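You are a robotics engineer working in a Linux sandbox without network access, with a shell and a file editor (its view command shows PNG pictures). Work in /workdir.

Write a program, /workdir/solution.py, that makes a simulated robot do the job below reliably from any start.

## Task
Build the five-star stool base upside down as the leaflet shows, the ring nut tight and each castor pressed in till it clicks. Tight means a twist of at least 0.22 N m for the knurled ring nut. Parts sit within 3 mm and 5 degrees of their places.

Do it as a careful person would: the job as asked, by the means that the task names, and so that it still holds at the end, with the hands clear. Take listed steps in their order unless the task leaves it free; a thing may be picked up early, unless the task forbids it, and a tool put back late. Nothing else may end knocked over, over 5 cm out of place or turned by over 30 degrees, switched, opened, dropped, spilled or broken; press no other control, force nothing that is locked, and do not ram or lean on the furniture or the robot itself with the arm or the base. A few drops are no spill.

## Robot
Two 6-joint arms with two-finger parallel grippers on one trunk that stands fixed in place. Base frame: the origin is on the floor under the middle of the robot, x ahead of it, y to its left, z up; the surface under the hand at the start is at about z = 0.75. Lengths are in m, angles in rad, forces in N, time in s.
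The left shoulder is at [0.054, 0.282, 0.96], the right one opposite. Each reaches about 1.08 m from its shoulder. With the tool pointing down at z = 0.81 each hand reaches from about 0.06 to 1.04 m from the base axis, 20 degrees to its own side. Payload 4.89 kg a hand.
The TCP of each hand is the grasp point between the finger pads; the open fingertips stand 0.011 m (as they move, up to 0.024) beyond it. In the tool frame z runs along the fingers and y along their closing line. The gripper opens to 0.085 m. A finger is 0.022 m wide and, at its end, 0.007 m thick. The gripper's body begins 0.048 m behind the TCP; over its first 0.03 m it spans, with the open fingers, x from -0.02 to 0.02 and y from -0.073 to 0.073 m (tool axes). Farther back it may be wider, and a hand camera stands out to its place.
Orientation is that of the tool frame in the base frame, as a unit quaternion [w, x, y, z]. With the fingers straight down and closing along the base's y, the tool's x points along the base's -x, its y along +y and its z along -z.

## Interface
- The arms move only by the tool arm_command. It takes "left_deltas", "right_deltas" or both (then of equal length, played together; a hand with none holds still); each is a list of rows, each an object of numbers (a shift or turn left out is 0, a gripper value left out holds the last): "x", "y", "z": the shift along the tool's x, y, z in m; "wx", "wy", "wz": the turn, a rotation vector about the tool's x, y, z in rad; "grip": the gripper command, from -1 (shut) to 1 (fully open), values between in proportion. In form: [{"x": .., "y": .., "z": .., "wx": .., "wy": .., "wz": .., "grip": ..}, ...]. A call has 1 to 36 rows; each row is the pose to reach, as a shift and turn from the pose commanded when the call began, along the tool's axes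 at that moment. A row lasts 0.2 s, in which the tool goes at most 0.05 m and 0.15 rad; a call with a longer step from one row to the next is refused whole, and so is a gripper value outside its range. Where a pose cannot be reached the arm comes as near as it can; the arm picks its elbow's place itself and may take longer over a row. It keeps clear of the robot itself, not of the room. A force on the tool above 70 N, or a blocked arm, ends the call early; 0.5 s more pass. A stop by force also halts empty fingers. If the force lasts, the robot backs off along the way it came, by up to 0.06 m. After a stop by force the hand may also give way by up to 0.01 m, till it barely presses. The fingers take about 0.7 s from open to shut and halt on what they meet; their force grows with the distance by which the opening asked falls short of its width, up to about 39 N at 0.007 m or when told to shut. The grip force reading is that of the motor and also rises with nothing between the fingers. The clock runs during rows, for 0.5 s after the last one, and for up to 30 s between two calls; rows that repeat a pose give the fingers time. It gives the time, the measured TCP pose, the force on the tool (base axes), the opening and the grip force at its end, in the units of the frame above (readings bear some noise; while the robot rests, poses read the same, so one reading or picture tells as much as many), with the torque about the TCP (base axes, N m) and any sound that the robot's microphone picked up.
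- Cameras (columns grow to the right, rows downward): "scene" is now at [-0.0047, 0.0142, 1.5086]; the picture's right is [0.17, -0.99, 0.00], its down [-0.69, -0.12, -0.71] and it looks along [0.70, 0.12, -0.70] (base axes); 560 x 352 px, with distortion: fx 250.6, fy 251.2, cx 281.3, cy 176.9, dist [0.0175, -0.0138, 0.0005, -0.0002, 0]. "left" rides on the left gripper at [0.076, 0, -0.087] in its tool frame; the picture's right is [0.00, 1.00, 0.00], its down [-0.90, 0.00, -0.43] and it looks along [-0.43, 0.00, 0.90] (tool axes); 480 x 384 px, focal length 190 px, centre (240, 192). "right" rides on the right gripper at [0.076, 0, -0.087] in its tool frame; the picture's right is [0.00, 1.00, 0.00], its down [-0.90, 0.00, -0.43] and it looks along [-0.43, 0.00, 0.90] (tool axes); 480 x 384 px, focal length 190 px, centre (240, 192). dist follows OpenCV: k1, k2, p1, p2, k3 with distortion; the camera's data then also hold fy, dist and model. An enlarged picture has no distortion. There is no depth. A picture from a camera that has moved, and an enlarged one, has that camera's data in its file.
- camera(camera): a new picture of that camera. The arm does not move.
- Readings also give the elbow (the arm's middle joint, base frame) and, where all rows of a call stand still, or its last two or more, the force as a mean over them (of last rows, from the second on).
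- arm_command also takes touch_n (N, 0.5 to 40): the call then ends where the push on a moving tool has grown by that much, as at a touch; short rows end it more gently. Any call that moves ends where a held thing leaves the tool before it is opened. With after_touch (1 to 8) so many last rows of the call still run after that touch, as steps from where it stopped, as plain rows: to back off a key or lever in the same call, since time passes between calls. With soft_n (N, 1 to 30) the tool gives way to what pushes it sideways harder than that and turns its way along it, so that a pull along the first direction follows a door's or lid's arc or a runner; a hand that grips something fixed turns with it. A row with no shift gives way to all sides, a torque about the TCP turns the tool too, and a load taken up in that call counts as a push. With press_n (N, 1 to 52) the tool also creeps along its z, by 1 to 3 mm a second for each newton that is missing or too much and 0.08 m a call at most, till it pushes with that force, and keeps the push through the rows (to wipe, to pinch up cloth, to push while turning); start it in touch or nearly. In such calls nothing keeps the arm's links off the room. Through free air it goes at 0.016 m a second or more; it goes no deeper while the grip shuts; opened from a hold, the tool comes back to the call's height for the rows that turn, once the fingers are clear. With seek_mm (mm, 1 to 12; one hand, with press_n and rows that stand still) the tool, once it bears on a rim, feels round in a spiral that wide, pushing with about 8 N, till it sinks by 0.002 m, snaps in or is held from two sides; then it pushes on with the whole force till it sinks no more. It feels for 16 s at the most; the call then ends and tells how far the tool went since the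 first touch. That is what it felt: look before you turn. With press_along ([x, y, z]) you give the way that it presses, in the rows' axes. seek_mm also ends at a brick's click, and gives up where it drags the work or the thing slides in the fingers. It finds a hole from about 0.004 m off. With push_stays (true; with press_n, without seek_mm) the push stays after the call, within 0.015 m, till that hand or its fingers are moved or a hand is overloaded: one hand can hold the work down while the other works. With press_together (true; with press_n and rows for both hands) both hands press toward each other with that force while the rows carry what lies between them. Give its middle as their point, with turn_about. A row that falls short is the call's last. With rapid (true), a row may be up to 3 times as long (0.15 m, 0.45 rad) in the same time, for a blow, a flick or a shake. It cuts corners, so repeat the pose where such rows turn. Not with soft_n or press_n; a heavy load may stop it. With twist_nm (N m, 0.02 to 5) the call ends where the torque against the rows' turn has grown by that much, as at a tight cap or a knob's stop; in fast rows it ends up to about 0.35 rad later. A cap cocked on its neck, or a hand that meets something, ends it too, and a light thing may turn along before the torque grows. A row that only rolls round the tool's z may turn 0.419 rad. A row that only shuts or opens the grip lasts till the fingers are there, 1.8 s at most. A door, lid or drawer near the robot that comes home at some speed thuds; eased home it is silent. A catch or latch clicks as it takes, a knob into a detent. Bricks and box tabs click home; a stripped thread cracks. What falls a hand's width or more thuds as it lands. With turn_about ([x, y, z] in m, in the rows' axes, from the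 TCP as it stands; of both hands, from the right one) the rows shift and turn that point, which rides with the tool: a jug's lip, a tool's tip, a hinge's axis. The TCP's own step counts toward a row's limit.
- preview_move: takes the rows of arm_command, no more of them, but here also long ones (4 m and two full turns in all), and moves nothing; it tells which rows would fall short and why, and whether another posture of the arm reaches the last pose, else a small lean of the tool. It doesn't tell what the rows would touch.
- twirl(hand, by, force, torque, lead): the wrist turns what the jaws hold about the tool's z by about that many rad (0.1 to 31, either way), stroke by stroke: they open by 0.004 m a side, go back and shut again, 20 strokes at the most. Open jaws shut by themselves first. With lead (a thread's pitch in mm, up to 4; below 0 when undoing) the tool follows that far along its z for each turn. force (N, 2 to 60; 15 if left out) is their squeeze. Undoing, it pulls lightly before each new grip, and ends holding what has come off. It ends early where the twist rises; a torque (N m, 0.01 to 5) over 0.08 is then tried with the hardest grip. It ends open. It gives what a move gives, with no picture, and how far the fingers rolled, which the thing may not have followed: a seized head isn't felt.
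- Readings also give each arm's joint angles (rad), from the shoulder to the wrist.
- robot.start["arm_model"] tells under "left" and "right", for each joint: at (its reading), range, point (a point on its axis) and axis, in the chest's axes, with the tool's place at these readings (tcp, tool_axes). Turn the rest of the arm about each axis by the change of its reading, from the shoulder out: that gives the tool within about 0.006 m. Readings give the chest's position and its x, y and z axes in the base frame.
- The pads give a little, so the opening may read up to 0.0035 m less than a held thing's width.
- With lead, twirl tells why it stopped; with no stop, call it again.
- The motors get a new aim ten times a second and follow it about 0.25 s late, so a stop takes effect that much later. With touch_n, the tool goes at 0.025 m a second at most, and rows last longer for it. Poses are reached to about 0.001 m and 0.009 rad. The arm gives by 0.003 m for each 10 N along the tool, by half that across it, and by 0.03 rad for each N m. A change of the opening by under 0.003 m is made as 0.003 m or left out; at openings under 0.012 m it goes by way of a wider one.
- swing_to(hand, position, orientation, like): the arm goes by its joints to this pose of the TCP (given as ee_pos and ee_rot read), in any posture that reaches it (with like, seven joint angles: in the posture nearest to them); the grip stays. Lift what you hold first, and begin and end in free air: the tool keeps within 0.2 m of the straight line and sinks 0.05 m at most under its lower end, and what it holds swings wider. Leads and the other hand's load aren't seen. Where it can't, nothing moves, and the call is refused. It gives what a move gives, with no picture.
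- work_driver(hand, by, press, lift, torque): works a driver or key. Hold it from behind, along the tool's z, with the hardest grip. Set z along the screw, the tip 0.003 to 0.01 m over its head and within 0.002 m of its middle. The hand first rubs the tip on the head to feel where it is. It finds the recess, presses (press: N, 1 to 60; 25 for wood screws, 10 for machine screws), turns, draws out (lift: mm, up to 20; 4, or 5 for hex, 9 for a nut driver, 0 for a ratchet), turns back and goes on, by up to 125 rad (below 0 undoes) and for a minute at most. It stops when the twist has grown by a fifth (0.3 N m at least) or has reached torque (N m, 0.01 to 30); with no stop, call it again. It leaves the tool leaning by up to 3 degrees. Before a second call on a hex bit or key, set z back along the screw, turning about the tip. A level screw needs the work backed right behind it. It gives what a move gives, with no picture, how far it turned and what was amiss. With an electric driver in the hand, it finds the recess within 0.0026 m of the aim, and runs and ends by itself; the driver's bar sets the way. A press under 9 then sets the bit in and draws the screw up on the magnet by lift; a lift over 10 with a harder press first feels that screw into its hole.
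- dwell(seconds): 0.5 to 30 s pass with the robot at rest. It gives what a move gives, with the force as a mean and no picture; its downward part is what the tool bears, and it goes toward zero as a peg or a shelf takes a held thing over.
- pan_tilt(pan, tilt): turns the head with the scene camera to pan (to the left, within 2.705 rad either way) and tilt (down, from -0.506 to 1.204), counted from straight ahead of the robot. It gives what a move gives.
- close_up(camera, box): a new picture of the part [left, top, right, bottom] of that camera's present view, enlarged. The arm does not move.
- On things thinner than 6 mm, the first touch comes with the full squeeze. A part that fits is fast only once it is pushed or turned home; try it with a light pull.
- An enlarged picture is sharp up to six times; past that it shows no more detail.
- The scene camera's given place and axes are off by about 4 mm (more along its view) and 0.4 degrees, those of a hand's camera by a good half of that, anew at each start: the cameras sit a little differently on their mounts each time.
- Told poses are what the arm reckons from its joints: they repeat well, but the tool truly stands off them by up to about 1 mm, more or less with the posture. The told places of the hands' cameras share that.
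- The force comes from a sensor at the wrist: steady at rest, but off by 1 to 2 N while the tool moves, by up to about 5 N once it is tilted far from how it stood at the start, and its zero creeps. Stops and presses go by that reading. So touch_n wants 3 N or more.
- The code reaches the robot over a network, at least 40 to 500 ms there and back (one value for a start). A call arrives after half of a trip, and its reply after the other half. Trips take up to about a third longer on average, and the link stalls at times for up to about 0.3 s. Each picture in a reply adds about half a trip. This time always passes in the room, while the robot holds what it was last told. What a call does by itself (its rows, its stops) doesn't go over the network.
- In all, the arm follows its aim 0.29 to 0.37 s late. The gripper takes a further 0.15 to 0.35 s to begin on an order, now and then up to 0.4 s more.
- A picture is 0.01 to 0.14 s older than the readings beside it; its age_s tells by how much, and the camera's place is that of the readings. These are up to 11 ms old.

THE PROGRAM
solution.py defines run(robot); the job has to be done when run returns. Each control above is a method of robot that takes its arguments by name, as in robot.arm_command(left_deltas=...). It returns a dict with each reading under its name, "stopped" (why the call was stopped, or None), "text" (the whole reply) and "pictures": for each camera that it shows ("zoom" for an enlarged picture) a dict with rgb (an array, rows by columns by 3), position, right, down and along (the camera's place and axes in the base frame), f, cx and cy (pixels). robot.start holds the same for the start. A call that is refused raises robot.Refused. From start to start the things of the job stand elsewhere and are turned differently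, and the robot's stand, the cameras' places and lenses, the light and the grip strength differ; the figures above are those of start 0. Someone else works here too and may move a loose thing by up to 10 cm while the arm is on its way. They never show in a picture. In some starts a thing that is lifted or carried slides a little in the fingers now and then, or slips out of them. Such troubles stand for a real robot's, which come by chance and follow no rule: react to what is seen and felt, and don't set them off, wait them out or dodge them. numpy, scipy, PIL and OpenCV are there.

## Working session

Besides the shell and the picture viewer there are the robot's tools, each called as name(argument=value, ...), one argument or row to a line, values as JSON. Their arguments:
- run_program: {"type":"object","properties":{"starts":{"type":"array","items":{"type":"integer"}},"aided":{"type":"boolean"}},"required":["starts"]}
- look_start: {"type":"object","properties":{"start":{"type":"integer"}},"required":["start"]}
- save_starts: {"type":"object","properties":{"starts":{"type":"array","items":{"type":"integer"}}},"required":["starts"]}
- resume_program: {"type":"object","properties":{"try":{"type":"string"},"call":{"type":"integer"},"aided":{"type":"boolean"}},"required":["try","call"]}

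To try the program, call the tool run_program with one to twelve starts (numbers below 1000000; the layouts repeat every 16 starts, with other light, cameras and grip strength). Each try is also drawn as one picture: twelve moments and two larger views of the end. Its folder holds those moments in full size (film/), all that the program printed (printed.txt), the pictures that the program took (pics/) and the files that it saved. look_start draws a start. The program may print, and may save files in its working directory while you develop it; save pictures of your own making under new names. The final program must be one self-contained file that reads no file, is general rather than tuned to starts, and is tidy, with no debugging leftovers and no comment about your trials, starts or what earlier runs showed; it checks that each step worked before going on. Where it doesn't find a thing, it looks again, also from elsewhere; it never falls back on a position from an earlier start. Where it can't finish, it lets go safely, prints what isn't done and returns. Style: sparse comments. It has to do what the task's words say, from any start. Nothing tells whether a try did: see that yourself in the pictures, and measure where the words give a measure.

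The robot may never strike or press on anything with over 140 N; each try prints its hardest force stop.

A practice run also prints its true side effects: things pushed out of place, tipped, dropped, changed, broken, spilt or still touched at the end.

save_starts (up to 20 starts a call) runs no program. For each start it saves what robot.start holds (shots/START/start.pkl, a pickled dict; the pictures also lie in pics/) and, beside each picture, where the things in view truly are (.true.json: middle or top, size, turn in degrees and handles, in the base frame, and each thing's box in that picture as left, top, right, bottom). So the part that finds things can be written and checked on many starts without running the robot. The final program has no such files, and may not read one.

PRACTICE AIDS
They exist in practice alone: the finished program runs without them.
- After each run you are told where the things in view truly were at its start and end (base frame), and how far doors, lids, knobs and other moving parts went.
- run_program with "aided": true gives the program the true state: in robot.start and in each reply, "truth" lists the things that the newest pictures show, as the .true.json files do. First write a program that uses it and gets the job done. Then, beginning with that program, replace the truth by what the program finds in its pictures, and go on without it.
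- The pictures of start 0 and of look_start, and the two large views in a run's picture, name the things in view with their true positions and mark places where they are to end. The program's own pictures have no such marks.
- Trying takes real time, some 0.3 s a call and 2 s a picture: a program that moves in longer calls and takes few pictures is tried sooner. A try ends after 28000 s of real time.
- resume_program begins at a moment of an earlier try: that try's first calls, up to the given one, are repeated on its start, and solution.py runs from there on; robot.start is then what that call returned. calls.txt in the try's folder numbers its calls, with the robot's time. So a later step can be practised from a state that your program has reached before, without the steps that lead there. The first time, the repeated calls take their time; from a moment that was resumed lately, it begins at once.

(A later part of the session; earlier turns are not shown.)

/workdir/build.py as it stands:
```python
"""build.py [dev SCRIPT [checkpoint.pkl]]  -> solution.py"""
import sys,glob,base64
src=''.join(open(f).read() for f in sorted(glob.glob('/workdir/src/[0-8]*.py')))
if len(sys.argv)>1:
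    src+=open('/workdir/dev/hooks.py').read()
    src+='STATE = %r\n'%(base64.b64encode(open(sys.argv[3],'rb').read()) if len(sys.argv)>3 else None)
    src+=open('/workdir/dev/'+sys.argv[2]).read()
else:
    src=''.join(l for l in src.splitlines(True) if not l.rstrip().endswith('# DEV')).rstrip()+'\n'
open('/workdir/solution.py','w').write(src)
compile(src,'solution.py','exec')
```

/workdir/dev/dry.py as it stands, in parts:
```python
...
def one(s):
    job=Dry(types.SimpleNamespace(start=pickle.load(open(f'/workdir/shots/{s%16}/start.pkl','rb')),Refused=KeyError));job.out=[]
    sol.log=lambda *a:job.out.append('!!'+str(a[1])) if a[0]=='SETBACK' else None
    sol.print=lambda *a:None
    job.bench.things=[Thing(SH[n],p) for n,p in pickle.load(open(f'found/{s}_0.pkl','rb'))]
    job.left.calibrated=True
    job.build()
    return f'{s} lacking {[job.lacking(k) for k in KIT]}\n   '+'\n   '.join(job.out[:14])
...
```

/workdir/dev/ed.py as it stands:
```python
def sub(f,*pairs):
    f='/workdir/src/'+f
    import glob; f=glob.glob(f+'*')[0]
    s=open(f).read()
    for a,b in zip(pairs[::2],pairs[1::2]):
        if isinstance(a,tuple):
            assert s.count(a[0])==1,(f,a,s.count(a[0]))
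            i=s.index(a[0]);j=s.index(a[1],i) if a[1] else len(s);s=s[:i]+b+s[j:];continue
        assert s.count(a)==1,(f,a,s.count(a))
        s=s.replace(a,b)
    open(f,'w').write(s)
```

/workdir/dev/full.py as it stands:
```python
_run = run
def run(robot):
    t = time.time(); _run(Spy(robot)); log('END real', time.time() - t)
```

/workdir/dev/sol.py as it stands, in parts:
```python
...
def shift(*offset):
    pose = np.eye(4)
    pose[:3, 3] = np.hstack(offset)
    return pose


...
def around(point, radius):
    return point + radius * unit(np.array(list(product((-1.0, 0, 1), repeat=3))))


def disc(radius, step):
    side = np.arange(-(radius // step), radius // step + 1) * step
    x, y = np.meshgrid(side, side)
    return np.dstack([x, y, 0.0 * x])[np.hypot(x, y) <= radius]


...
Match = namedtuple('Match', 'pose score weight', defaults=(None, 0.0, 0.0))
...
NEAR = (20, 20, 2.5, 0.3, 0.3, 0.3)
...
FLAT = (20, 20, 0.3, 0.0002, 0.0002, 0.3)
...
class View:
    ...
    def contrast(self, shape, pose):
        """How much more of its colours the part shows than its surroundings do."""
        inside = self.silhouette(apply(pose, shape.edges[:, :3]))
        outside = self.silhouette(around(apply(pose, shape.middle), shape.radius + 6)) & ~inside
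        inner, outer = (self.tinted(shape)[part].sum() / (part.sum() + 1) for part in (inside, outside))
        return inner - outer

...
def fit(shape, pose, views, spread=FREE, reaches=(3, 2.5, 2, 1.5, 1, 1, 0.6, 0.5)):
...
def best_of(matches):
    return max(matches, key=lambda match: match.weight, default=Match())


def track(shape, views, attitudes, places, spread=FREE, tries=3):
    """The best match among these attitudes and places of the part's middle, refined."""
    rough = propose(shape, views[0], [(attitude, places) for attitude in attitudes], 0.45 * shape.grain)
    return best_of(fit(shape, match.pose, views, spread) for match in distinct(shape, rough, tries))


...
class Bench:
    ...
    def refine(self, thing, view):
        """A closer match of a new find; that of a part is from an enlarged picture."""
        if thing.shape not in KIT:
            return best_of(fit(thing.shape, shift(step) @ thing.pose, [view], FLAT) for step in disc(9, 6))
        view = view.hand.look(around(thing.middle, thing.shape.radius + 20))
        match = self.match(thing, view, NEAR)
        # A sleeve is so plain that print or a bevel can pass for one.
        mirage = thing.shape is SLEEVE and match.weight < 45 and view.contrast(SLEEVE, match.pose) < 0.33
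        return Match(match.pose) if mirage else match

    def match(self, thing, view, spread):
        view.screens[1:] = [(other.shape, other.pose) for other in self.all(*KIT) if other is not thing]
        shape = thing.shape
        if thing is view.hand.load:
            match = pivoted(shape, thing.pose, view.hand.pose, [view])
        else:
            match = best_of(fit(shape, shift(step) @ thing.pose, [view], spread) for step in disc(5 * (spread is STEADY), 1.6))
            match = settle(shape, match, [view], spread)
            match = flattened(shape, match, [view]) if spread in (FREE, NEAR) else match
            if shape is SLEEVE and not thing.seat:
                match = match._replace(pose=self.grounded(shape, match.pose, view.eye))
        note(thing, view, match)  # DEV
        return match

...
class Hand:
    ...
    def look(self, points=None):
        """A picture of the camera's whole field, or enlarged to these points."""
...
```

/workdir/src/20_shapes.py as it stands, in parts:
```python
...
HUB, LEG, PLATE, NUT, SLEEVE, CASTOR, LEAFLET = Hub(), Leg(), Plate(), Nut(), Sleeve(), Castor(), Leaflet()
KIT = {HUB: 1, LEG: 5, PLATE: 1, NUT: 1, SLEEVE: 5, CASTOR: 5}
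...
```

```bash
cd /workdir && cat src/70_job.py
```

```text
# ---------------------------------------------------------------- the job

LEAD = 3.0 / (2 * np.pi)
TIGHT = 0.4
VIEWPOINTS = [(555, 470, -150), (555, 500, -120), (720, 320, -180), (540, 420, -200), (700, 540, -70), (580, 540, -80)]


def lifted(pose, height):
    """The tool drawn off upward, in the plane of its pads."""
    return shift(unit(Z - pose[2, 1] * pose[:3, 1]) * height) @ pose


def screw(hand, angle, swing, **options):
    steps = np.linspace(0, angle, int(angle / swing) + 2)[1:]
    return hand.move(*[hand.pose @ shift(Z * a * LEAD) @ turn(Z * a) for a in steps], swing=0.4, **options)


def trailing(castor, tools):
    """These tool poses, once they have swivelled the castor to trail away from the hub."""
    outward, trail = castor.seat.parent.seat.parent.pose[:3, 0], castor.pose[:3, 0]
    return about(castor.pose[:3, 3], Z * np.arctan2(np.cross(trail, outward)[2], trail @ outward)) @ tools


def seems_seated(thing, seat):
    error = inv(seat.parent.pose @ seat.place) @ thing.pose
    return (norm(error[:2, 3]) < 7 and error[2, 3] < 7 and tilt_of(error) < 12 * DEG
            and (thing.shape is not LEG or error[0, 0] > 0.99))


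def require(condition, trouble):
    if not condition:
        raise Setback(trouble)
    return condition


def require_seated(thing, condition):
    if not condition:
        thing.seat, thing.home = None, False
        raise Setback(f'a {thing.shape.name} is not in its seat')


class Job:
    def __init__(self, robot):
        self.robot = robot
        self.hands = self.left, self.right = Hand(robot, 'left', 1), Hand(robot, 'right', -1)
        self.bench = Bench()
        self.planner = Planner(self.bench, self.hands)
        self.doubts = 1
        self.viewpoints = cycle(VIEWPOINTS)

    # moving

    def travel(self, hand, goal, gap=None):
        """Goes to the goal, as low as what lies on the way allows."""
        path = hand.route(goal)
        for height in np.arange(path[:, 2, 3].min(), 1100, 8):
            path[:, 2, 3] = np.maximum(path[:, 2, 3], height)
            room = self.planner.clearance(hand, path, max(gap or 0, hand.gap), [hand.load]).min()
            if hand.load:
                room = min(room, self.bench.room(apply(path @ hand.hold, hand.load.shape.hull), [hand.load]).min())
            if room > (16 if hand.load else 30):
                break
        require(hand.move(path[0], *path[::3], path[-1], goal, gap=gap), 'the way was not clear')

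    def park(self, hand, parked=True):
        """Takes the hand out to its side or back in, passing before the bench."""
        if hand.parked != parked:
            self.travel(hand, shift(400, 50 + 220 * hand.side, 1150) @ DOWN)
            if parked:
                self.travel(hand, shift(410, 50 + 670 * hand.side, 1150) @ DOWN)
            hand.parked = parked

    def use(self, hand):
        self.park(self.right if hand is self.left else self.left)
        self.park(hand, False)

    def release(self, hand, opening):
        hand.load = None
        hand.grip(opening)
        hand.move(lifted(hand.pose, 45), pace=25)

    # looking

    def view_from(self, hand, place, target=None, tilt=-10):
        tool = shift(place) @ tilted(tilt) @ shift(-hand.camera[:3, 3])
        self.travel(hand, tool if target is None else self.planner.eased(hand, tool, target), OPEN)

    def overview(self):
        """Wide and enlarged pictures of the whole bench, each time from other viewpoints."""
        wide, tiles = [], []
        x, *across = next(self.viewpoints)
        for hand, y, middle in sorted(zip(self.hands, across, (490, -130)), key=lambda entry: entry[0].parked):
            self.park(hand, False)
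            self.view_from(hand, (x, y, 1446 - 0.3 * x), tilt=x / 16 - 45)
            wide.append(hand.look())
            hand.cast = wide[-1].cast()
            tiles += [hand.look(np.array([(ahead, middle + side + half, TABLE + 20) for half in (-215, 215)]))
                      for ahead in (625, 900) for side in (-160, 160)]
        return wide, tiles

    def survey(self, counts):
        """Looks over the whole bench, forgets the parts that have gone, and finds so many of each."""
        bench, (wide, tiles) = self.bench, self.overview()
        for shape in LEG_BOARD, CASTOR_BOARD:
            require(bench.find(shape, 1, wide), f'the {shape.name} was not found')
        bench.find(LEAFLET, 1, wide)
        for thing in bench.loose(*KIT):
            if fit(thing.shape, thing.pose, best_views(tiles + wide, thing.shape, thing.pose), LEVEL).score < 0.7:
                bench.things.remove(thing)
        for effort, shape in product(range(3), sorted(counts, key=lambda shape: -shape.radius)):
            if effort < 2 or self.doubts > 1 and shape is self.planner.due and not bench.loose(shape):
                bench.find(shape, counts[shape], tiles + wide, effort)

    def check_star(self):
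        """Finds again what is built so far."""
        self.use(self.left)
        centre = self.bench.seated(HUB)[0].middle
        self.view_from(self.left, (centre[0] - 70, centre[1], 1200))
        view = self.left.look(centre + disc(300, 100))
        require(self.bench.follow_star(view), 'the base was not found')
        for leg in self.bench.seated(LEG):
            self.measure(leg, view, FLAT)

    def measure(self, thing, view, spread=FREE):
        match = self.bench.match(thing, view, spread)
        expected = thing.home and norm(apply(match.pose, thing.shape.middle) - thing.middle) < 2.5
        found = match.score > (0.42 if expected else 0.62)
        if found:
            self.bench.displace(thing, match.pose)
        return found

    def inspect(self, hand, thing, spread=FREE):
        return self.measure(thing, hand.look(around(thing.middle, thing.shape.radius + 12)), spread)

    def search_near(self, thing):
        """Looks round the place where the thing was, and gives what it finds of that kind."""
        hand = min(self.hands, key=lambda hand: norm(thing.middle - hand.base) + 150 * hand.parked)
        shape, count = thing.shape, len(self.bench.all(thing.shape))
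        self.use(hand)
        self.view_from(hand, thing.middle + (-110, 0, 330), thing.middle)
        self.bench.things.remove(thing)
        views = [hand.look(thing.middle + disc(130 + shape.radius, 20))]
        require(any(self.bench.find(shape, count, views, effort) for effort in range(3)),
                f'a {shape.name} is not where it was')
        return self.bench.things[-1]

    def calibrate(self, hand, shape):
        """Finds how the camera sits on its mount, from views of one part from several sides."""
        things = require(self.bench.loose(shape), f'a {shape.name} was not found')
        thing = min(things, key=lambda it: norm(it.middle - hand.base) + 300 * len(self.bench.failures(it)))
        views, poses = [], []
        self.use(hand)
        self.bench.mishaps.append(shift(thing.middle))
        for yaw, tilt in (100, 10), (0, 20), (-100, 10), (0, -15):
            tool = shift(thing.middle) @ turn(Z * yaw * DEG) @ tilted(tilt) @ shift(-15, 0, -125)
            self.travel(hand, self.planner.eased(hand, tool, thing.middle), OPEN)
            views.append(hand.look(around(thing.middle, thing.shape.radius + 10)))
            require(self.measure(thing, views[-1]), f'a {thing.shape.name} is not where it was')
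            poses.append(thing.pose)
        match = fit_mount(shape, poses, views)
        log('mount', hand.name, hand.mount[:3, 3], rotvec(hand.mount) / DEG, match.score, match.pose[:3, 3])  # DEV
        if match.score < 0.8:
            hand.mount = np.eye(4)
            raise Setback('the views do not agree')
        hand.calibrated = True
        self.bench.mishaps.pop()

    # handling

    def approach(self, things):
        """Brings a hand over one of the things, and gives the plan that a close look bears out."""
        plan = require(self.planner.plan(things) or self.planner.plan([self.search_near(things[0])]),
                       f'no way to take a {things[0].shape.name}')
        for attempt in range(5):
            hand, thing = plan.hand, plan.thing
            self.use(hand)
            self.bench.mishaps.append(thing.pose @ plan.grip.pose)
            self.travel(hand, lifted(thing.pose @ plan.grip.pose, 55), plan.opening)
            if seen := self.inspect(hand, thing) and self.bench.vacant(thing):
                self.bench.mishaps.pop()
            else:
                thing = self.search_near(thing)
            plan = require(self.planner.plan([thing]), f'no way to take a {thing.shape.name}')
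            change = inv(hand.pose) @ lifted(thing.pose @ plan.grip.pose, 55)
            if seen and (plan.hand, plan.thing) == (hand, thing) and (norm(rotvec(change)) < 0.4 or attempt > 1):
                return plan
        raise Setback(f'a {things[0].shape.name} keeps moving')

    def grasp(self, hand, thing, tool, width, opening):
        if norm(rotvec(inv(hand.pose) @ tool)) > 0.4:
            self.travel(hand, lifted(tool, 50), opening)
        hand.move(lifted(tool, 48), gap=opening)
        require(hand.move(tool, touch_n=8) and hand.at(tool), f'the fingers did not get round a {thing.shape.name}')
        hand.grip(0)
        log('  grip', hand.gap, width, hand.force)  # DEV
        require(abs(hand.gap - width) < 4.5, f'the fingers missed a {thing.shape.name}')

    def carry(self, things):
        plan = self.approach(things)
        hand, thing, grip = plan.hand, plan.thing, plan.grip
        log('carry', thing.shape.name, hand.name, 'cost', plan.cost, thing.middle, 'to', 'seat' if plan.seat else 'spot', plan.goal[:3, 3], 'tilts', 180 - tilt_of(thing.pose @ grip.pose) / DEG, 180 - tilt_of(plan.goal @ grip.pose) / DEG)  # DEV
        self.bench.mishaps.append(thing.pose @ grip.pose)
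        self.grasp(hand, thing, thing.pose @ grip.pose, grip.width, plan.opening)
        hand.load, hand.hold, hand.source = thing, inv(grip.pose), thing.pose
        require(hand.move(shift(Z * 24) @ hand.pose, pace=13), f'a {thing.shape.name} is stuck')
        if plan.seat:
            self.insert(plan)
        else:
            self.set_down(hand, plan.goal)
            if thing.shape is HUB:
                thing.seat, thing.home = Seat(None, plan.goal), True
            elif thing.shape is LEG:
                self.search_near(thing)
        self.bench.mishaps.pop()

    def set_down(self, hand, pose):
        """Lays the held part down, making up for how it has turned in the fingers as far as the arm can."""
        thing, shape = hand.load, hand.load.shape
        self.travel(hand, shift(Z * 20) @ pose @ inv(hand.hold))
        self.inspect(hand, thing)
        hand.hold = inv(hand.pose) @ thing.pose
        for left in 0, 0.5, 1:
            goal = about(apply(pose, shape.middle), left * rotvec(thing.pose @ inv(pose))) @ pose
            tool = shift(Z * (shape.bottom(pose) - shape.bottom(goal))) @ goal @ inv(hand.hold)
            if np.isfinite(self.planner.effort(hand, tool[None], hand.gap, [thing])[0]):
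                break
        log('  lay', left, rotvec(thing.pose @ inv(pose)) / DEG)  # DEV
        hand.move(shift(Z * 8) @ tool)
        hand.move(shift(Z * -1.5) @ tool, touch_n=4)
        self.release(hand, hand.gap + 14)
        thing.pose = pose

    def line_up(self, hand, seat):
        """Sets the held part just over its seat, with both in one picture. Gives the pose that it is to reach.
        After the first look the part may hide its seat, so only small corrections of that are believed."""
        thing, parent = hand.load, seat.parent
        spread = STEADY if parent.shape is SLEEVE else FLAT
        for look in range(4):
            mouth = apply(parent.pose @ seat.place, Z * 20)
            view = hand.look(np.vstack([around(thing.middle, thing.shape.radius + 6),
                                        around(mouth, 30 if thing.shape in (SLEEVE, CASTOR) else 65)]))
            require(self.measure(thing, view), f'a {thing.shape.name} shifted in the fingers')
            hand.hold = inv(hand.pose) @ thing.pose
            if look == 0:
                require(self.measure(parent, view, spread), f'the {parent.shape.name} is not where it was')
            else:
                pose, score, _ = self.bench.match(parent, view, spread)
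                if score > 0.55 and norm(apply(pose @ seat.place, Z * 20) - mouth) < 1.5:
                    self.bench.displace(parent, pose)
            goal = parent.pose @ seat.place
            if thing.shape is not LEG:
                goal = shift(goal[:3, 3]) @ turn(bend(thing.pose[:3, 2], Z)) @ attitude_of(thing.pose)
            over = shift(Z * (thing.shape.stroke + 4)) @ goal
            close = apart(thing.shape, thing.pose, over) < 3
            log('  off', thing.pose[:3, 3] - goal[:3, 3], rotvec(inv(goal) @ thing.pose) / DEG)  # DEV
            require(hand.align(over @ inv(hand.hold)), f'a {thing.shape.name} could not be lined up')
            if close:
                break
        return goal

    @staticmethod
    def lower(hand, goal):
        """Lets the held part down gently. Tells whether it went in as far as the fingers can take it."""
        thing, weight = hand.load, hand.force[2]
        hand.move(shift(Z * (-6 if thing.shape is NUT else -10)) @ hand.pose, pace=3.5)
        log('  enter', thing.pose[:3, 3] - goal[:3, 3], hand.force, weight)  # DEV
        if hand.force[2] - weight > 4:
            return False
        for touch in 6, 7, 9:
            hand.move(shift(Z * (goal[2, 3] - thing.pose[2, 3] - 2)) @ hand.pose, touch_n=touch)
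            log('  down', thing.pose[:3, 3] - goal[:3, 3], hand.force)  # DEV
            if thing.pose[2, 3] - goal[2, 3] < thing.shape.proud:
                return True
        return False

    def insert(self, plan):
        hand, thing, shape, goal = plan.hand, plan.thing, plan.thing.shape, plan.goal
        above = shift(Z * (shape.stroke + 16))
        self.travel(hand, above @ goal @ inv(hand.hold))
        for nudge in 0, 0, 1.8, -1.8:
            goal = self.line_up(hand, plan.seat)
            if nudge:
                hand.move(shift(unit((goal - hand.pose @ hand.camera)[:2, 3]) * nudge, 0) @ hand.pose)
            if self.lower(hand, goal):
                break
            hand.move(above @ goal @ inv(hand.hold), pace=10)
        else:
            raise Setback(f'a {shape.name} would not go in')
        thing.seat, thing.home = plan.seat, shape is CASTOR and hand.clicked
        if plan.grip is PRESS_GRIP and not thing.home and self.planner.strain(hand, trailing(thing, hand.pose[None])) < 9:
            return self.press(hand, thing)
        self.release(hand, plan.grip.width + 10)
        if shape not in (NUT, CASTOR):
            self.confirm(hand, thing, goal)

    def confirm(self, hand, thing, goal):
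        """Checks by sight that the part sits fully down in its seat."""
        thing.pose = goal
        view = hand.look(around(thing.middle, thing.shape.radius + 12))
        seated, free = (self.bench.match(thing, view, spread) for spread in (FLAT, FREE))
        thing.home = (seated.score > max(0.55, free.score - 0.15) and apart(thing.shape, seated.pose, goal) < 5
                      and (free.score < seated.score + 0.04 or apply(free.pose, thing.shape.middle)[2] < thing.middle[2] + 2.5))
        thing.pose = seated.pose if thing.home else free.pose
        require_seated(thing, thing.home)

    def recheck(self, thing):
        """Takes a close look at a part that seems to sit in its seat."""
        hand, goal = self.left, thing.seat.parent.pose @ thing.seat.place
        tool = shift(apply(goal, thing.shape.middle) + Z * 70) @ turn(Z * len(self.bench.failures(thing))) @ DOWN
        self.use(hand)
        self.travel(hand, tool, OPEN)
        self.confirm(hand, thing, goal)

    def grip_nut(self, nut):
        """Takes the nut with the wrist wound back. Gives how far it will surely turn, and the idle twist reading."""
        hand, plate, grip = self.left, nut.seat.parent, GRIPS[NUT][0]

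        def start():
            tool = shift(nut.pose[:3, 3]) @ grip.pose
            return tool @ turn(Z * (hand.posture(tool[None]).roll[0] - 2.8))

        self.travel(hand, lifted(start(), 20), 72)
        view = hand.look(around(plate.middle + Z * 8, 56))
        require(self.measure(plate, view, FLAT), 'the base is not where it was')
        require_seated(nut, self.measure(nut, view))
        require(hand.align(start()), 'the fingers did not get round the nut')
        idle = hand.torque[2]
        hand.grip(0)
        log('  nut', (nut.pose[2, 3] - plate.pose[2, 3] - 16.5) / LEAD, hand.gap, hand.force, hand.torque)  # DEV
        require(abs(hand.gap - grip.width) < 4.5, 'the fingers missed the nut')
        return (nut.pose[2, 3] - plate.pose[2, 3] - 16.5) / LEAD, idle

    def run_down(self, nut):
        """Turns the nut stroke by stroke, slowly near the end, till it bears on the plate."""
        hand = self.left
        self.use(hand)
        for _ in range(8):
            free, _ = self.grip_nut(nut)
            quick, height = np.clip(free, 0.1, 5.2), hand.pose[2, 3]
            easy = screw(hand, quick, 0.14, twist_nm=0.25) and screw(hand, 5.3 - quick, 0.06, twist_nm=0.25)
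            nut.pose = shift(Z * (hand.pose[2, 3] - height)) @ nut.pose
            self.release(hand, 72)
            if free < 0.5 or not easy:
                return require(free < 7, 'the nut binds')
        raise Setback('the nut does not run down')

    def brace(self):
        """Sets the right hand's fingers loosely round a leg, so that the base can't turn along with the nut."""
        hand = self.right
        leg, grip, opening = require(self.planner.fork(hand), 'no way to hold the base')
        self.park(hand, False)
        self.travel(hand, lifted(leg.pose @ grip.pose, 55), opening)
        require(self.inspect(hand, leg, FLAT), 'the base is not where it was')
        tool = leg.pose @ grip.pose
        hand.move(lifted(tool, 30))
        require(hand.move(tool, touch_n=8) and hand.at(tool), 'the fingers did not get round a leg')
        hand.grip(grip.width)
        log('  fork', hand.gap, hand.force, tool[:3, 3])  # DEV

    def tighten(self, nut):
        """Runs the nut down, and turns it on in small steps till the twist stays high."""
        hand, twists = self.left, [0, 0]
        self.run_down(nut)
        self.check_star()
        self.brace()
        _, idle = self.grip_nut(nut)
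        screw(hand, 2.0, 0.02, twist_nm=0.15)
        log('  snug', hand.force, hand.torque[2] - idle, hand.posture(hand.pose[None]).roll * 100)  # DEV
        while not nut.home and len(twists) < 30 and twists[-1] < 3 * TIGHT:
            screw(hand, 0.012, 0.02)
            twists.append(hand.torque[2] - idle)
            log('  twist', hand.force, twists[-1], hand.posture(hand.pose[None]).roll * 100, hand.pose[:3, 3])  # DEV
            nut.home = min(twists[-3:]) > TIGHT
        self.let_go()
        require(nut.home, 'the nut is not tight')
        self.check_star()

    def regrip(self, castor):
        """Takes a castor that stands loose in its sleeve from straight above, and presses it."""
        hand, sleeve = self.left, castor.seat.parent
        self.use(hand)
        castor.pose = (shift(apply(sleeve.pose, Z * 6)) @ turn(bend(castor.pose[:3, 2], Z)) @ attitude_of(castor.pose))
        grips = np.array(spins(180)) @ PRESS_GRIP.pose
        tools = castor.pose @ grips
        first, last = (np.abs(hand.posture(poses).roll) > 2.85 for poses in (tools, trailing(castor, tools)))
        grip = grips[np.argmin(4 * first + 2 * last + (0, 1))]
        self.travel(hand, lifted(castor.pose @ grip, 55), 70)
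        expected = castor.pose
        require_seated(castor, self.inspect(hand, castor, LEVEL) and norm(castor.pose[:3, 3] - expected[:3, 3]) < 10)
        self.grasp(hand, castor, castor.pose @ grip, PRESS_GRIP.width, 70)
        hand.load, hand.hold = castor, inv(grip)
        self.press(hand, castor)

    def press(self, hand, castor):
        """Swivels the held castor to trail outward, and presses it till it clicks."""
        tool = trailing(castor, hand.pose)
        roll = hand.posture(tool[None]).roll[0]
        hand.move(*hand.route(tool @ turn(Z * (roll - np.clip(roll, -2.95, 2.95))))[3::3], twist_nm=0.3)
        log('  swivelled', castor.pose[:3, 3] - castor.seat.parent.pose[:3, 3], hand.force, hand.torque)  # DEV
        depth = castor.seat.parent.pose[2, 3] + castor.seat.place[2, 3]
        for force in 12, 20, 26, 32, 38, 44, 50:
            hand.move(*[hand.pose] * 6, press_n=force)
            log('  press', force, castor.pose[:3, 3] - castor.seat.parent.pose[:3, 3], hand.force)  # DEV
            castor.home = hand.clicked
            if castor.home or castor.pose[2, 3] < depth - 9:
                break
        self.release(hand, 66)
        castor.pose[2, 3] = depth
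        require(castor.home, 'a castor did not click')

    # the order of work

    def let_go(self):
        """Lays down whatever a hand holds, and draws the hands off."""
        for hand in self.hands:
            if hand.load and hand.gap > 5 and not hand.load.seat:
                self.set_down(hand, hand.source)
            elif hand.load or hand.pose[2, 3] < 950:
                self.release(hand, hand.gap + 12)

    def take_stock(self):
        self.let_go()
        if not self.left.calibrated:
            self.survey({HUB: 1, CASTOR: 3})
            self.calibrate(self.right, CASTOR)
            self.calibrate(self.left, HUB)
            self.bench.things.clear()
        if self.bench.seated(HUB):
            self.check_star()
        self.survey(KIT)
        self.doubts = 0

    def advance(self, shape):
        """Takes the next step toward having all parts of that shape home."""
        bench, planner = self.bench, self.planner
        planner.due = shape
        if self.doubts:
            self.take_stock()
        for thing, seat in product(bench.loose(shape), bench.open_seats(shape)):
            if seems_seated(thing, seat) and len(bench.failures(thing)) < 2:
                thing.seat = seat
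                bench.mishaps.append(shift(thing.middle))
        for thing in bench.seated(shape):
            if not thing.home:
                return {NUT: self.tighten, CASTOR: self.regrip}.get(shape, self.recheck)(thing)
        things = require(bench.loose(shape), f'a {shape.name} was not found')
        if shape is HUB:
            planner.choose_site()
        self.carry(shape in (HUB, LEG) and planner.in_the_way() or things)

    def lacking(self, shape):
        return KIT[shape] - sum(thing.home for thing in self.bench.seated(shape))

    def build(self):
        for shape in KIT:
            setbacks = []
            for _ in range(50):
                lacking = self.lacking(shape)
                if not lacking or self.doubts > 7:
                    break
                try:
                    self.advance(shape)
                    checkpoint(self)  # DEV
                except (Setback, self.robot.Refused) as trouble:
                    print(f'Trying again: {trouble}.')
                    log('SETBACK', trouble)  # DEV
                    setbacks.append(lacking)
                    self.doubts = setbacks.count(lacking)
            if self.lacking(shape):
                break

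    def finish(self):
        for _ in range(3):
            try:
                self.let_go()
                for hand in self.hands:
                    self.park(hand)
                return
            except (Setback, self.robot.Refused) as trouble:
                print(f'Trying again: {trouble}.')


def run(robot):
    job = Job(robot)
    job.build()
    job.finish()
    undone = [f'{job.lacking(shape)} x {shape.name}' for shape in KIT if job.lacking(shape)]
    print('Not fitted: ' + ', '.join(undone) if undone else 'The base is built.')
```

```bash
cd /workdir && cat src/50_arm.py src/60_plan.py | head -c 29000
```

```text
# ---------------------------------------------------------------- arms

DOWN = np.diag([-1.0, 1, -1, 1])
OPEN = 85.2
Posture = namedtuple('Posture', 'slack roll links')


class Setback(Exception):
    """A step did not work, and may be tried again."""


def fingertip(gap):
    """How far the fingertips stand beyond the TCP."""
    return np.sqrt(57.15 ** 2 - (gap / 2 - 5.9) ** 2) - 32.85


class Gripper(Shape):
    middle, radius = np.array([0, 0, -25.0]), 90.0
    BODY = [(0, 0, -120, 44), (0, 0, -175, 48), (-42, 0, -103, 24), (82, 0, -101, 23), (52, 0, -110, 18)]

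    def __init__(self, gap):
        self.side, self.tip = gap / 2, fingertip(gap)
        finger = [(x, out, back, 0) for x in (-11, -4, 4, 11) for out, back in
                  [(0, 0), (7, 0), (14, 7), (5, 12), (14, 18), (5, 26), (14, 32)]]
        finger += [(x, out, back, 7) for x in (-10, 10) for out, back in [(12, 48), (26, 57), (28, 80)]]
        balls = [(x, s * (self.side + out), self.tip - back, r) for x, out, back, r in finger for s in (-1, 1)]
        self.balls = np.array(balls + [(0, y, -70, 24) for y in (-25, 25)] + self.BODY)

    def solid(self, x, y, z):
        out, back = np.abs(y) - self.side, self.tip - z
        return joined(common(np.abs(x) - 11.5, slab(out, 0, 15), slab(back, 0, 50)),
                      common(np.abs(x) - 19, out - 36, 36 - back, self.side * (34 - back) / 60 - out),
                      common(np.abs(x) - 30, np.abs(y) - 45, z + 48))


class Hand:
    def __init__(self, robot, name, side):
        self.robot, self.name, self.side = robot, name, side
        self.base = np.array([60, 420 * side, 960])
        self.mount, self.cast = np.eye(4), None
        self.calibrated = self.parked = False
        self.load = self.hold = self.source = None
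        self.read(robot.start)
        self.lens = robot.start['pictures'][name]
        self.camera = inv(self.pose) @ camera_pose(self.lens)

    def read(self, reply):
        w, x, y, z = reply[self.name + '_ee_rot']
        self.pose = frame(*Rotation.from_quat([x, y, z, w]).as_matrix().T,
                          1000 * np.array(reply[self.name + '_ee_pos']))
        self.gap = 1000 * reply[self.name + '_finger_gap']
        self.force = np.array(reply[self.name + '_contact_force'])
        self.torque = np.array(reply[self.name + '_wrist_torque'])
        self.stopped = reply.get('stopped')
        self.clicked = any(sound in str(reply.get('heard')) for sound in ('snap', 'click'))
        if self.load:
            self.load.pose = self.pose @ self.hold

    def wrist(self, origins, axes):
        """The wrist's middle, the axis of the arm's pitch joints, and that of its fifth joint."""
        wrist = origins - 242 * axes - self.base
        bearing = (np.arctan2(wrist[:, 1], wrist[:, 0])
                   + self.side * np.arcsin(np.minimum(134 / norm(wrist[:, :2], axis=1), 1)))
        pitch = np.column_stack([-np.sin(bearing), np.cos(bearing), 0 * bearing])
        return wrist, pitch, unit(np.cross(axes, pitch))

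    def posture(self, poses):
        """For a stack of poses: the reach to spare, the last joint's angle, and points of the links."""
        x, z = poses[:, :3, 0], poses[:, :3, 2]
        wrist, pitch, fifth = self.wrist(poses[:, :3, 3], z)
        bend = wrist - 100 * fifth
        end = bend + 134 * self.side * pitch
        span = norm(end, axis=1, keepdims=True)
        elbow = end / 2 + np.cross(end / span, pitch) * np.sqrt(np.maximum(408.5 ** 2 - span ** 2 / 4, 0))
        links = [wrist, bend, (bend + end) / 2, end, (3 * end + elbow) / 4, (end + elbow) / 2]
        roll = np.arctan2((np.cross(z, fifth) * x).sum(axis=1), -(fifth * x).sum(axis=1))
        return Posture(817 - span[:, 0], roll, np.stack(links, axis=1) + self.base)

    def route(self, goal):
        """Close-set poses from here to the goal, within the last joint's range."""
        ends = np.array([self.pose, goal])
        rolls = self.posture(ends).roll
        way, swing = norm(goal[:3, 3] - self.pose[:3, 3]), norm(goal[:3, 2] - self.pose[:3, 2])
        rows = int(max(way / 44, np.hypot(1.25 * swing, np.ptp(rolls)) / 0.125)) + 1
        origins, z, roll = (np.linspace(a, b, 3 * rows + 1) for a, b in (ends[:, :3, 3], ends[:, :3, 2], rolls[:, None]))
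        z = unit(z)
        fifth = self.wrist(origins, z)[2]
        x = np.cross(z, fifth) * np.sin(roll) - fifth * np.cos(roll)
        return np.array([frame(*columns) for columns in zip(x, np.cross(z, x), z, origins)])

    def move(self, *poses, gap=None, pace=48.0, swing=0.145, **options):
        """Goes through the poses, by at most pace and swing a row. Tells whether it got there unstopped."""
        path = [self.pose]
        for pose in poses:
            start = path[-1]
            way, spin = pose[:3, 3] - start[:3, 3], rotvec(inv(start) @ pose)
            count = int(max(norm(way) / pace, norm(spin) / swing)) + 1
            path += [shift(way * k / count) @ start @ turn(spin * k / count) for k in range(1, count + 1)]
        for first in range(0, len(path) - 1, 36):
            steps = inv(path[first]) @ path[first + 1:first + 37]
            rows = [dict(zip(('x', 'y', 'z', 'wx', 'wy', 'wz'), np.r_[step[:3, 3] / 1000, rotvec(step)].tolist()))
                    for step in steps]
            if gap is not None:
                rows[0]['grip'] = float(np.clip(2 * gap / OPEN - 1, -1, 1))
            self.read(self.robot.arm_command(**{self.name + '_deltas': rows}, **options))
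            if self.load and 'left the tool' in str(self.stopped):
                name, self.load = self.load.shape.name, None
                raise Setback(f'a {name} slipped out of the fingers')
            if self.stopped:
                return False
        return True

    def grip(self, gap):
        self.move(self.pose, gap=gap)

    def at(self, pose):
        return norm(pose[:3, 3] - self.pose[:3, 3]) < 3

    def align(self, pose):
        for _ in range(3):
            if not self.move(pose):
                return False
            if np.all(np.abs(pose[:3, 3] - self.pose[:3, 3]) < (0.6, 0.6, 1.5)):
                break
        return self.at(pose)

    def look(self, points=None):
        """A picture of the camera's whole field, or enlarged to these points."""
        if points is None:
            picture = self.robot.camera(camera=self.name)['pictures'][self.name]
        else:
            size = np.array(np.shape(self.lens['rgb'])[1::-1])
            local = apply(inv(self.pose @ self.camera @ self.mount), points)
            pixels = np.clip(local[:, :2] / np.maximum(local[:, 2:], 1) * self.lens['f'] + size / 2, 0, size)
            half = size / 2 * max((np.ptp(pixels, axis=0) / size).max(), 0.17)
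            centre = np.clip((pixels.min(axis=0) + pixels.max(axis=0)) / 2, half, size - half)
            box = np.clip([centre - half, centre + half], 0, size).ravel().tolist()
            picture = self.robot.close_up(camera=self.name, box=box)['pictures']['zoom']
        view = View(picture, self)
        view.screens = [(Gripper(self.gap), self.pose)]
        return view


# ---------------------------------------------------------------- grips and their choice

Grip = namedtuple('Grip', 'pose width cost')
Plan = namedtuple('Plan', 'cost hand thing grip opening seat goal')


def pinch(contact, attitude, width, depth, cost=0.0, aside=0.0):
    """A grip, in the part's frame, whose fingertips reach that deep past the point of contact."""
    return Grip(shift(contact) @ attitude @ shift(aside, 0, depth - fingertip(width)), width, cost)


def tilted(degrees):
    return DOWN @ turn(Y * degrees * DEG)


def rim_grips(width, height, floor, cost=0.0):
    return [pinch(Z * height, spin @ tilted(tilt), width,
                  (height - floor - 11 * abs(np.sin(tilt * DEG))) / np.cos(tilt * DEG), cost + abs(tilt) / 20)
            for spin in spins(15) for tilt in (0, -10, 10, -20, 20, -30, 30, -40, 40)]


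def leg_grips():
    """Grips from above, and shallow ones from a flank or from beneath for a leg that has fallen over."""
    for x, tilt, flip in product((105, 88, 125), (0, -15, 15, -30, 30), spins(180)):
        half, height, cost = LEG.half_width(x), LEG.height(x), abs(x - 105) / 30 + abs(tilt) / 20
        yield pinch((x, 0, 19), tilted(tilt) @ flip, 28.3, 11, cost)
        for roll, y, z, width in (-84, half, height / 2, height), (84, -half, height / 2, height), (180, 0, 0, 28.3):
            yield pinch((x, y, z), turn(X * roll * DEG) @ tilted(tilt) @ flip, width, 5.5, cost)


def sleeve_grips():
    """Grips end to end, on the tube of a sleeve that stands on its head, and on the flange."""
    yield from (pinch(Z * 11.75, spin @ turn(X * side * 90 * DEG), 23.5, 1, 2) for spin in spins(10) for side in (-1, 1))
    for spin, tilt in product(spins(15), range(-170, 181, 10)):
        if abs(tilt) > 130:
            yield pinch(Z * 9, spin @ tilted(tilt), 16, 4)
        elif abs(tilt) > 25:
            yield from (pinch(Z * 21.75, spin @ tilted(tilt), 23, 3.5, aside=aside) for aside in (0, -2, 2))
        else:
            yield pinch(Z * 21.75, spin @ tilted(tilt), 23, 5)


def tread_grips():
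    """Grips across the wheels' rims, for a castor that lies on its side."""
    stem = np.vstack([ring(9.2 if z > 18 else 5.5, z)[:, :3] for z in range(0, 43, 3)])
    for face, bearing, tilt, depth, flip in product((-1, 1), range(-180, 180, 20), (0, 15, 30, 42, 52),
                                                    (12, 2), spins(180)):
        skew = min(abs(bearing), 180 - abs(bearing))
        if skew <= 60:
            attitude = turn(Y * bearing * DEG) @ turn(X * face * 90 * DEG) @ turn(Z * face * 90 * DEG)
            closing = attitude[:3, 1] * -np.sign(attitude[2, 1].round(3))
            hood, other = 29.3 * np.cos(max(8 - skew, 0) * DEG), max(29.3 * np.cos((8 + skew) * DEG), 25)
            grip = pinch(CASTOR.middle + closing * (hood - other) / 2, attitude @ tilted(tilt) @ flip,
                         hood + other, depth, 1.5 + skew / 60 + (12 - depth) / 20)
            if min(Gripper(grip.width + play).distance(grip.pose, stem).min() for play in (0, 18)) > 2:
                yield grip


PRESS_GRIP = pinch(Z * 58, DOWN, 49, 15)
FORKS = [pinch((x, 0, 24), tilted(tilt) @ turn(Z * np.pi), 2 * LEG.half_width(x) + 4.5, 9)
         for x in (160, 145) for tilt in (25, 32, 40)]
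GRIPS = {
    HUB: rim_grips(44.8, 54, 41),
    LEG: [*leg_grips()],
    PLATE: rim_grips(55.4, 12, 5.5),
    NUT: rim_grips(56.5, 10, 3) + rim_grips(56.5, 10, 5.5, 1.0),
    SLEEVE: [*sleeve_grips()],
    CASTOR: [PRESS_GRIP, *tread_grips()] + [pinch(CASTOR.middle, spin @ tilted(tilt), 49, 13, 1 + side)
                                            for side, spin in enumerate(spins(180)) for tilt in range(-162, 163, 9)],
}


def squared_up(thing):
    """The thing's pose; a round one's is turned about its axis till its y axis is level."""
    if not thing.shape.round or tilt_of(thing.pose) < 3 * DEG:
        return thing.pose
    z = thing.pose[:3, 2]
    y = unit(np.cross(Z, z))
    return frame(np.cross(y, z), y, z, thing.pose[:3, 3])


def blind(hand, shape, grip):
    """Whether the hand's camera could not line the held part up with its seat."""
    eye = apply(grip.pose, hand.camera[:3, 3])
    if shape is LEG:
        return eye[0] > grip.pose[0, 3]
    if shape is SLEEVE:
        return not 28 * DEG < np.arccos(unit(eye)[2]) < 50 * DEG
    return shape is CASTOR and CASTOR.hides(ring(11.5, -4)[:, :3], eye).mean() > 0.4


class Planner:
    def __init__(self, bench, hands):
        self.bench, self.hands = bench, hands
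        self.site = self.due = None

    def clearance(self, hand, poses, gap, skip=()):
        balls = Gripper(gap).balls
        return np.minimum(self.bench.room(apply(poses, balls[:, :3]), skip, balls[:, 3]).min(axis=1),
                          self.bench.room(hand.posture(poses).links, skip, 68.0).min(axis=1))

    def strain(self, hand, poses, rise=50):
        """How awkward these poses are for the arm; infinite where it can't work in them."""
        low, high = hand.posture(poses), hand.posture(shift(Z * rise) @ poses)
        slack, tilt = np.minimum(low.slack, high.slack), np.pi - tilt_of(poses)
        cost = (tilt / 0.7) ** 2 + np.maximum(1 - slack / 40, 0) + np.maximum(np.abs(low.roll) - 2.4, 0) * 2
        front, right, *_ = self.bench.insets(low.links)
        # What stands beside the bench is unknown, so the links stay over the bench or before it.
        clear = np.all((right > 48) | (front < -46), axis=1)
        return np.where(clear & (slack > 8) & (np.abs(low.roll) < 2.95) & (tilt < 56 * DEG), cost, np.inf)

    def eased(self, hand, tool, pivot):
        """The pose, leant about the pivot as far as it takes to suit the arm."""
        tools = shift(pivot) @ np.array(leans(*range(4, 50, 4))) @ shift(-pivot) @ tool
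        return require(list(tools[np.isfinite(self.strain(hand, tools, 20))]), 'a place is out of reach')[0]

    def effort(self, hand, poses, width, skip):
        """The cost of opening and shutting round that width at each pose, and the opening to use."""
        cost, opening = self.strain(hand, poses), np.zeros(len(poses))
        able = np.isfinite(cost)
        if able.any():
            shut, narrow, wide = (self.clearance(hand, poses[able], width + play, skip) for play in (0, 8, 18))
            roomy = wide > np.minimum(shut, 4)
            room = np.minimum(shut, narrow)
            cost[able] += np.where(room > 1, 3 / np.maximum(room, 1), np.inf) + 0.5 * ~roomy
            opening[able] = width + np.where(roomy, 18, 8)
        return cost, opening

    def picks(self, hand, thing):
        """Plans without a goal yet, cheapest first."""
        grips = GRIPS[thing.shape]
        thing.pose = squared_up(thing)
        poses = thing.pose @ np.array([grip.pose for grip in grips])
        slant = np.abs(poses[:, 2, 1])
        keep = np.flatnonzero(slant < (0.2 if thing.shape.round else 0.45))
        plans = []
        for width in {grips[k].width for k in keep}:
            alike = [k for k in keep if grips[k].width == width]
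            cost, opening = self.effort(hand, poses[alike], width, [thing])
            cost += 2 * slant[alike] + np.maximum(-poses[alike, 2, 0], 0) + hand.parked
            for tool in self.bench.failures(thing):
                cost += 3 + 3 * np.all(np.abs((poses[alike] * tool)[:, :3, 1:3].sum(axis=1)) > 0.93, axis=1)
            cost += 0.1 * np.abs(hand.posture(poses[alike]).roll - hand.posture(hand.pose[None]).roll)
            plans += [Plan(c + grips[k].cost, hand, thing, grips[k], o, None, None)
                      for k, c, o in zip(alike, cost, opening) if np.isfinite(c)]
        return sorted(plans, key=lambda plan: plan.cost)

    def best(self, things, goals):
        """The cheapest plan for one of the things and one of the goals, each a cost, a seat and a pose."""
        best = Plan(np.inf, *[None] * 6)
        picks = [pick for hand in self.hands for thing in things for pick in self.picks(hand, thing) if goals]
        costs = np.array([cost for cost, _, _ in goals])
        poses = np.array([shift(Z * 10 * bool(seat)) @ pose for _, seat, pose in goals])
        for pick in sorted(picks, key=lambda plan: plan.cost):
            if pick.cost >= best.cost:
                break
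            if goals[0][1] and blind(pick.hand, pick.thing.shape, pick.grip):
                continue
            hand, tools = pick.hand, poses @ pick.grip.pose
            roll = hand.posture(tools).roll - hand.posture((pick.thing.pose @ pick.grip.pose)[None]).roll
            across = -hand.side * poses[:, 1, 3] * (goals[0][1] is not None)
            base = pick.cost + costs + 0.1 * np.abs(roll) + (across - across.min()) / 250
            least = base + self.strain(hand, tools)
            hopeful = [k for k in np.argsort(least)[:24] if least[k] < best.cost - 0.3]
            if hopeful:
                cost = base[hopeful] + self.effort(hand, tools[hopeful], pick.grip.width, [pick.thing])[0]
                if cost.min() < best.cost:
                    _, seat, goal = goals[hopeful[cost.argmin()]]
                    best = pick._replace(cost=cost.min(), seat=seat, goal=goal)
        return best if best.hand else None

    def fork(self, hand):
        """A leg on the hand's side of the star that it can hold, with the grip and the opening."""
        legs = sorted(self.bench.seated(LEG), key=lambda leg: -hand.side * leg.middle[1])
        for leg, grip in product(legs[:2], FORKS):
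            (cost,), (opening,) = self.effort(hand, (leg.pose @ grip.pose)[None], grip.width, [leg])
            if cost < 3:
                log('  fork cost', cost, opening, leg.pose[:3, 0], 180 - tilt_of(grip.pose) / DEG)  # DEV
                return leg, grip, opening

    def choose_site(self):
        """A place for the star, clear of the boards, where the left hand reaches every leg and socket."""
        hub, boards = self.bench.all(HUB)[0], self.bench.all(LEG_BOARD, CASTOR_BOARD)
        between = np.mean([board.pose[:3, 3] for board in boards], axis=0)
        front = min(board.hull[:, 0].min() for board in boards)
        sites = [shift(between[0] + x, between[1] + y, TABLE) @ spin
                 for x in range(-80, 1, 10) for y in range(-40, 61, 20) for spin in spins(4, 72)]

        def cost(site):
            legs = site @ np.array(spins(72))
            tools = np.vstack([legs @ GRIPS[LEG][0].pose, legs @ shift(193, 0, 20) @ PRESS_GRIP.pose])
            sockets = apply(legs, (193, 0, 4))
            room = min(board.shape.distance(board.pose, sockets).min() for board in boards)
            return (self.strain(self.hands[0], tools).max() + max(60 - room, 0) / 15
                    + max(front - sockets[:, 0].min(), 0) / 20 + norm(site[:3, 3] - hub.pose[:3, 3]) / 1000)

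        self.site = min(sites, key=cost)
        log('site', self.site[:3, 3], rotvec(self.site)[2] / DEG, cost(self.site))  # DEV

    def from_star(self, points):
        """How far the points are from where the whole star stands or is to stand."""
        site = next((hub.pose for hub in self.bench.seated(HUB)), self.site)
        points = points * (1, 1, 0) + Z * (TABLE + 10)
        return joined(HUB.distance(site, points) - 15, *(LEG.distance(site @ spin, points) for spin in spins(72)))

    def in_the_way(self):
        """Loose parts that lie where the star is to stand; legs only once the others are gone."""
        things = [thing for thing in self.bench.loose(*KIT)
                  if thing.shape is not HUB and self.from_star(thing.hull).min() < 22]
        return [thing for thing in things if thing.shape is not LEG] or things

    def seats(self, shape):
        """The goals that are open to a part of that shape."""
        if shape is HUB:
            return [(0, None, self.site @ spin) for spin in spins(72)]
        return [(0, seat, seat.parent.pose @ seat.place @ spin)
                for seat in self.bench.open_seats(shape) for spin in spins(360 if shape is LEG else 15)]

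    def free_places(self, thing):
        """Ways to lay the thing on the bench clear of the star, the cheaper the handier for the left hand."""
        shape, left, taken = thing.shape, self.hands[0], [thing.middle]

        def room(points):
            points = points * (1, 1, 0) + Z * TABLE
            return joined(self.from_star(points), *(other.shape.distance(other.pose, points + Z * z)
                                                    for other in self.bench.things for z in (4, 25) if other is not thing))

        spots = self.site[:3, 3] + disc(320, 20)
        spots = spots[spots[:, 0] > self.site[0, 3] - 150 + shape.radius]
        margins = room(spots) - min(shape.radius, 35)
        costs = 30 / np.maximum(margins, 1) + norm(spots - left.base, axis=1) / 400
        for k in np.argsort(costs):
            if margins[k] > 24 and all(norm(spots[k] - other) > 60 for other in taken):
                taken.append(spots[k])
                for (rest, cost), spin in product(shape.landings, spins(15)):
                    pose = spin @ rest @ shift(-shape.middle)
                    pose = shift(spots[k] - Z * shape.bottom(pose)) @ pose
                    if shape is LEG:
                        upright = shift(spots[k]) @ spin @ shift(-LEG.middle * X)
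                        cost += self.strain(left, (upright @ GRIPS[LEG][0].pose)[None])[0]
                    if cost < np.inf and (shape.radius < 35 or room(apply(pose, shape.hull)).min() > 23):
                        yield costs[k] + cost + 2 * unit(spots[k] - left.base) @ pose[:3, 2], None, pose

    def onward(self, castor, poses):
        """For each pose of the castor, the cost of taking it from there to a seat."""
        costs = np.full(len(poses), 16.0)
        seats = np.array([shift(Z * 10) @ pose for _, _, pose in self.seats(CASTOR)[::2]])
        for hand, grip in product(self.hands, GRIPS[CASTOR]):
            if grip.pose[2, 2] < -0.55 and not blind(hand, CASTOR, grip):
                tools = poses @ grip.pose
                cost = grip.cost + self.effort(hand, seats @ grip.pose, grip.width, [castor])[0].min()
                able = (np.abs(tools[:, 2, 1]) < 0.2) & (cost + self.strain(hand, tools) < costs - 0.5)
                costs[able] = np.minimum(costs[able], cost + self.effort(hand, tools[able], grip.width, [castor])[0])
        return costs

    def aside(self, things):
        """A plan that lays one of the things on a free place."""
        for thing in sorted(things, key=lambda thing: len(self.bench.failures(thing))):
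            goals = list(self.free_places(thing))
            if goals and thing.shape is self.due is CASTOR:
                later = self.onward(thing, np.array([pose for _, _, pose in goals]))
                goals = [(cost + more, None, pose) for (cost, _, pose), more in zip(goals, later - later.min())]
            if plan := self.best([thing], goals):
                return plan

    def neighbours(self, things):
        def nearness(other):
            return min(norm(other.middle - thing.middle) for thing in things)

        return sorted((other for other in self.bench.loose(*KIT) if 0 < nearness(other) < 100), key=nearness)

    def plan(self, things):
        """Takes one of the things to its seat if it is due, or else aside, or else clears a neighbour away."""
        return (things[0].shape is self.due and self.best(things, self.seats(self.due))
                or self.aside(things) or self.aside(self.neighbours(things)))
```

```bash
cd /workdir/dev && export OMP_NUM_THREADS=1 OPENBLAS_NUM_THREADS=1 && cat > e1.py <<'EOF'
from ed import sub
sub('40', ('''        if thing.shape not in KIT:
            return best_of(fit(thing.shape''','''        return Match(match.pose) if mirage'''),
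'''        shape = thing.shape
        if shape not in KIT:
            return best_of(fit(shape, shift(step) @ thing.pose, [view], FLAT) for step in disc(9, 6))
        view = view.hand.look(around(thing.middle, shape.radius + 20))
        match = self.match(thing, view, NEAR)
        if shape is CASTOR and match.score < 0.7:
            attitudes = [yaw @ tumble for tumble in shape.tumbles for yaw in shape.yaws]
            match = best_of([match, track(shape, [view], attitudes, thing.middle + disc(15, 2.4), NEAR, 8)])
        # A sleeve is so plain that print or a bevel can pass for one.
        mirage = shape is SLEEVE and match.weight < 45 and view.contrast(SLEEVE, match.pose) < 0.33
''')
EOF
python3 e1.py && cd .. && python3 build.py dev full.py && cd dev && cat dry.py | head -40 && (time timeout 550 python3 dry.py 2>&1 | grep -i "lacking" | head -40)
```

```text
from off import *
import sol, multiprocessing as mp
SH={s.name:s for s in (*KIT,LEAFLET,LEG_BOARD,CASTOR_BOARD)}
class Dry(Job):
    def survey(self,c): pass
    def check_star(self): pass
    def let_go(self): pass
    def tighten(self,t):
        t.home=True; l=sol.log; sol.log=lambda *a:self.out.append("F "+" ".join(str(np.round(x,1)) for x in a[1:]))
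        hub=self.bench.seated(HUB)[0]; p=hub.pose
        for a in (0,-10,-30,-50): self.bench.displace(hub,p@turn(Z*a*DEG)); self.planner.fork(self.right)
        self.bench.displace(hub,p); sol.log=l
    def regrip(self,t):
        t.pose=trailing(t,t.pose); t.home=True; self.left.parked,self.right.parked=False,True
    def carry(self,things):
        t0=time.process_time()
        p=require(self.planner.plan(things),f'no way {things[0].shape.name} '+' '.join(f'{t.middle.round()}/{tilt_of(t.pose)/DEG:.0f}' for t in things));t=p.thing
        tl=tilt_of(t.pose)/DEG
        if not p.seat and t.shape is not HUB or p.cost>5.5 or VERB: self.out.append(f"{t.shape.name[:4]}{t.middle[:2].round()}/{tl:.0f} {p.hand.name[0]} c{p.cost:.1f} {180-tilt_of(t.pose@p.grip.pose)/DEG:.0f}>{180-tilt_of(p.goal@p.grip.pose)/DEG:.0f} {'seat' if p.seat else 'SPOT'}{p.goal[:2,3].round()}/{tilt_of(p.goal)/DEG:.0f} {time.process_time()-t0:.0f}s")
        t.pose=p.goal
        for h in self.hands: h.parked=h is not p.hand
        if p.seat: t.seat=p.seat;t.home=t.shape not in(NUT,CASTOR)
        elif t.shape is HUB: t.seat,t.home=Seat(None,p.goal),True
def one(s):
    job=Dry(types.SimpleNamespace(start=pickle.load(open(f'/workdir/shots/{s%16}/start.pkl','rb')),Refused=KeyError));job.out=[]
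    sol.log=lambda *a:job.out.append('!!'+str(a[1])) if a[0]=='SETBACK' else None
    sol.print=lambda *a:None
    job.bench.things=[Thing(SH[n],p) for n,p in pickle.load(open(f'found/{s}_0.pkl','rb'))]
    job.left.calibrated=True
    job.build()
    return f'{s} lacking {[job.lacking(k) for k in KIT]}\n   '+'\n   '.join(job.out[:14])
VERB=False
if __name__=='__main__':
    for o in mp.Pool(2).imap(one,[int(a) for a in sys.argv[1:]] or range(16,32)): print(o,flush=True)
16 lacking [0, 0, 0, 0, 0, 0]
17 lacking [0, 0, 0, 0, 0, 0]
18 lacking [0, 0, 0, 0, 0, 0]
19 lacking [0, 0, 0, 0, 0, 0]
20 lacking [0, 0, 0, 0, 0, 0]
21 lacking [0, 0, 0, 0, 0, 0]
22 lacking [0, 0, 0, 0, 0, 0]
23 lacking [0, 0, 0, 0, 0, 0]
24 lacking [0, 0, 0, 0, 0, 0]
25 lacking [0, 0, 0, 0, 0, 0]
26 lacking [0, 0, 0, 0, 0, 0]
27 lacking [0, 0, 0, 0, 0, 0]
28 lacking [0, 0, 0, 0, 0, 1]
29 lacking [0, 0, 0, 0, 0, 0]
30 lacking [0, 0, 0, 0, 0, 0]
31 lacking [0, 0, 0, 0, 0, 1]
real	1m37.894s
user	3m4.430s
sys	0m3.997s
```

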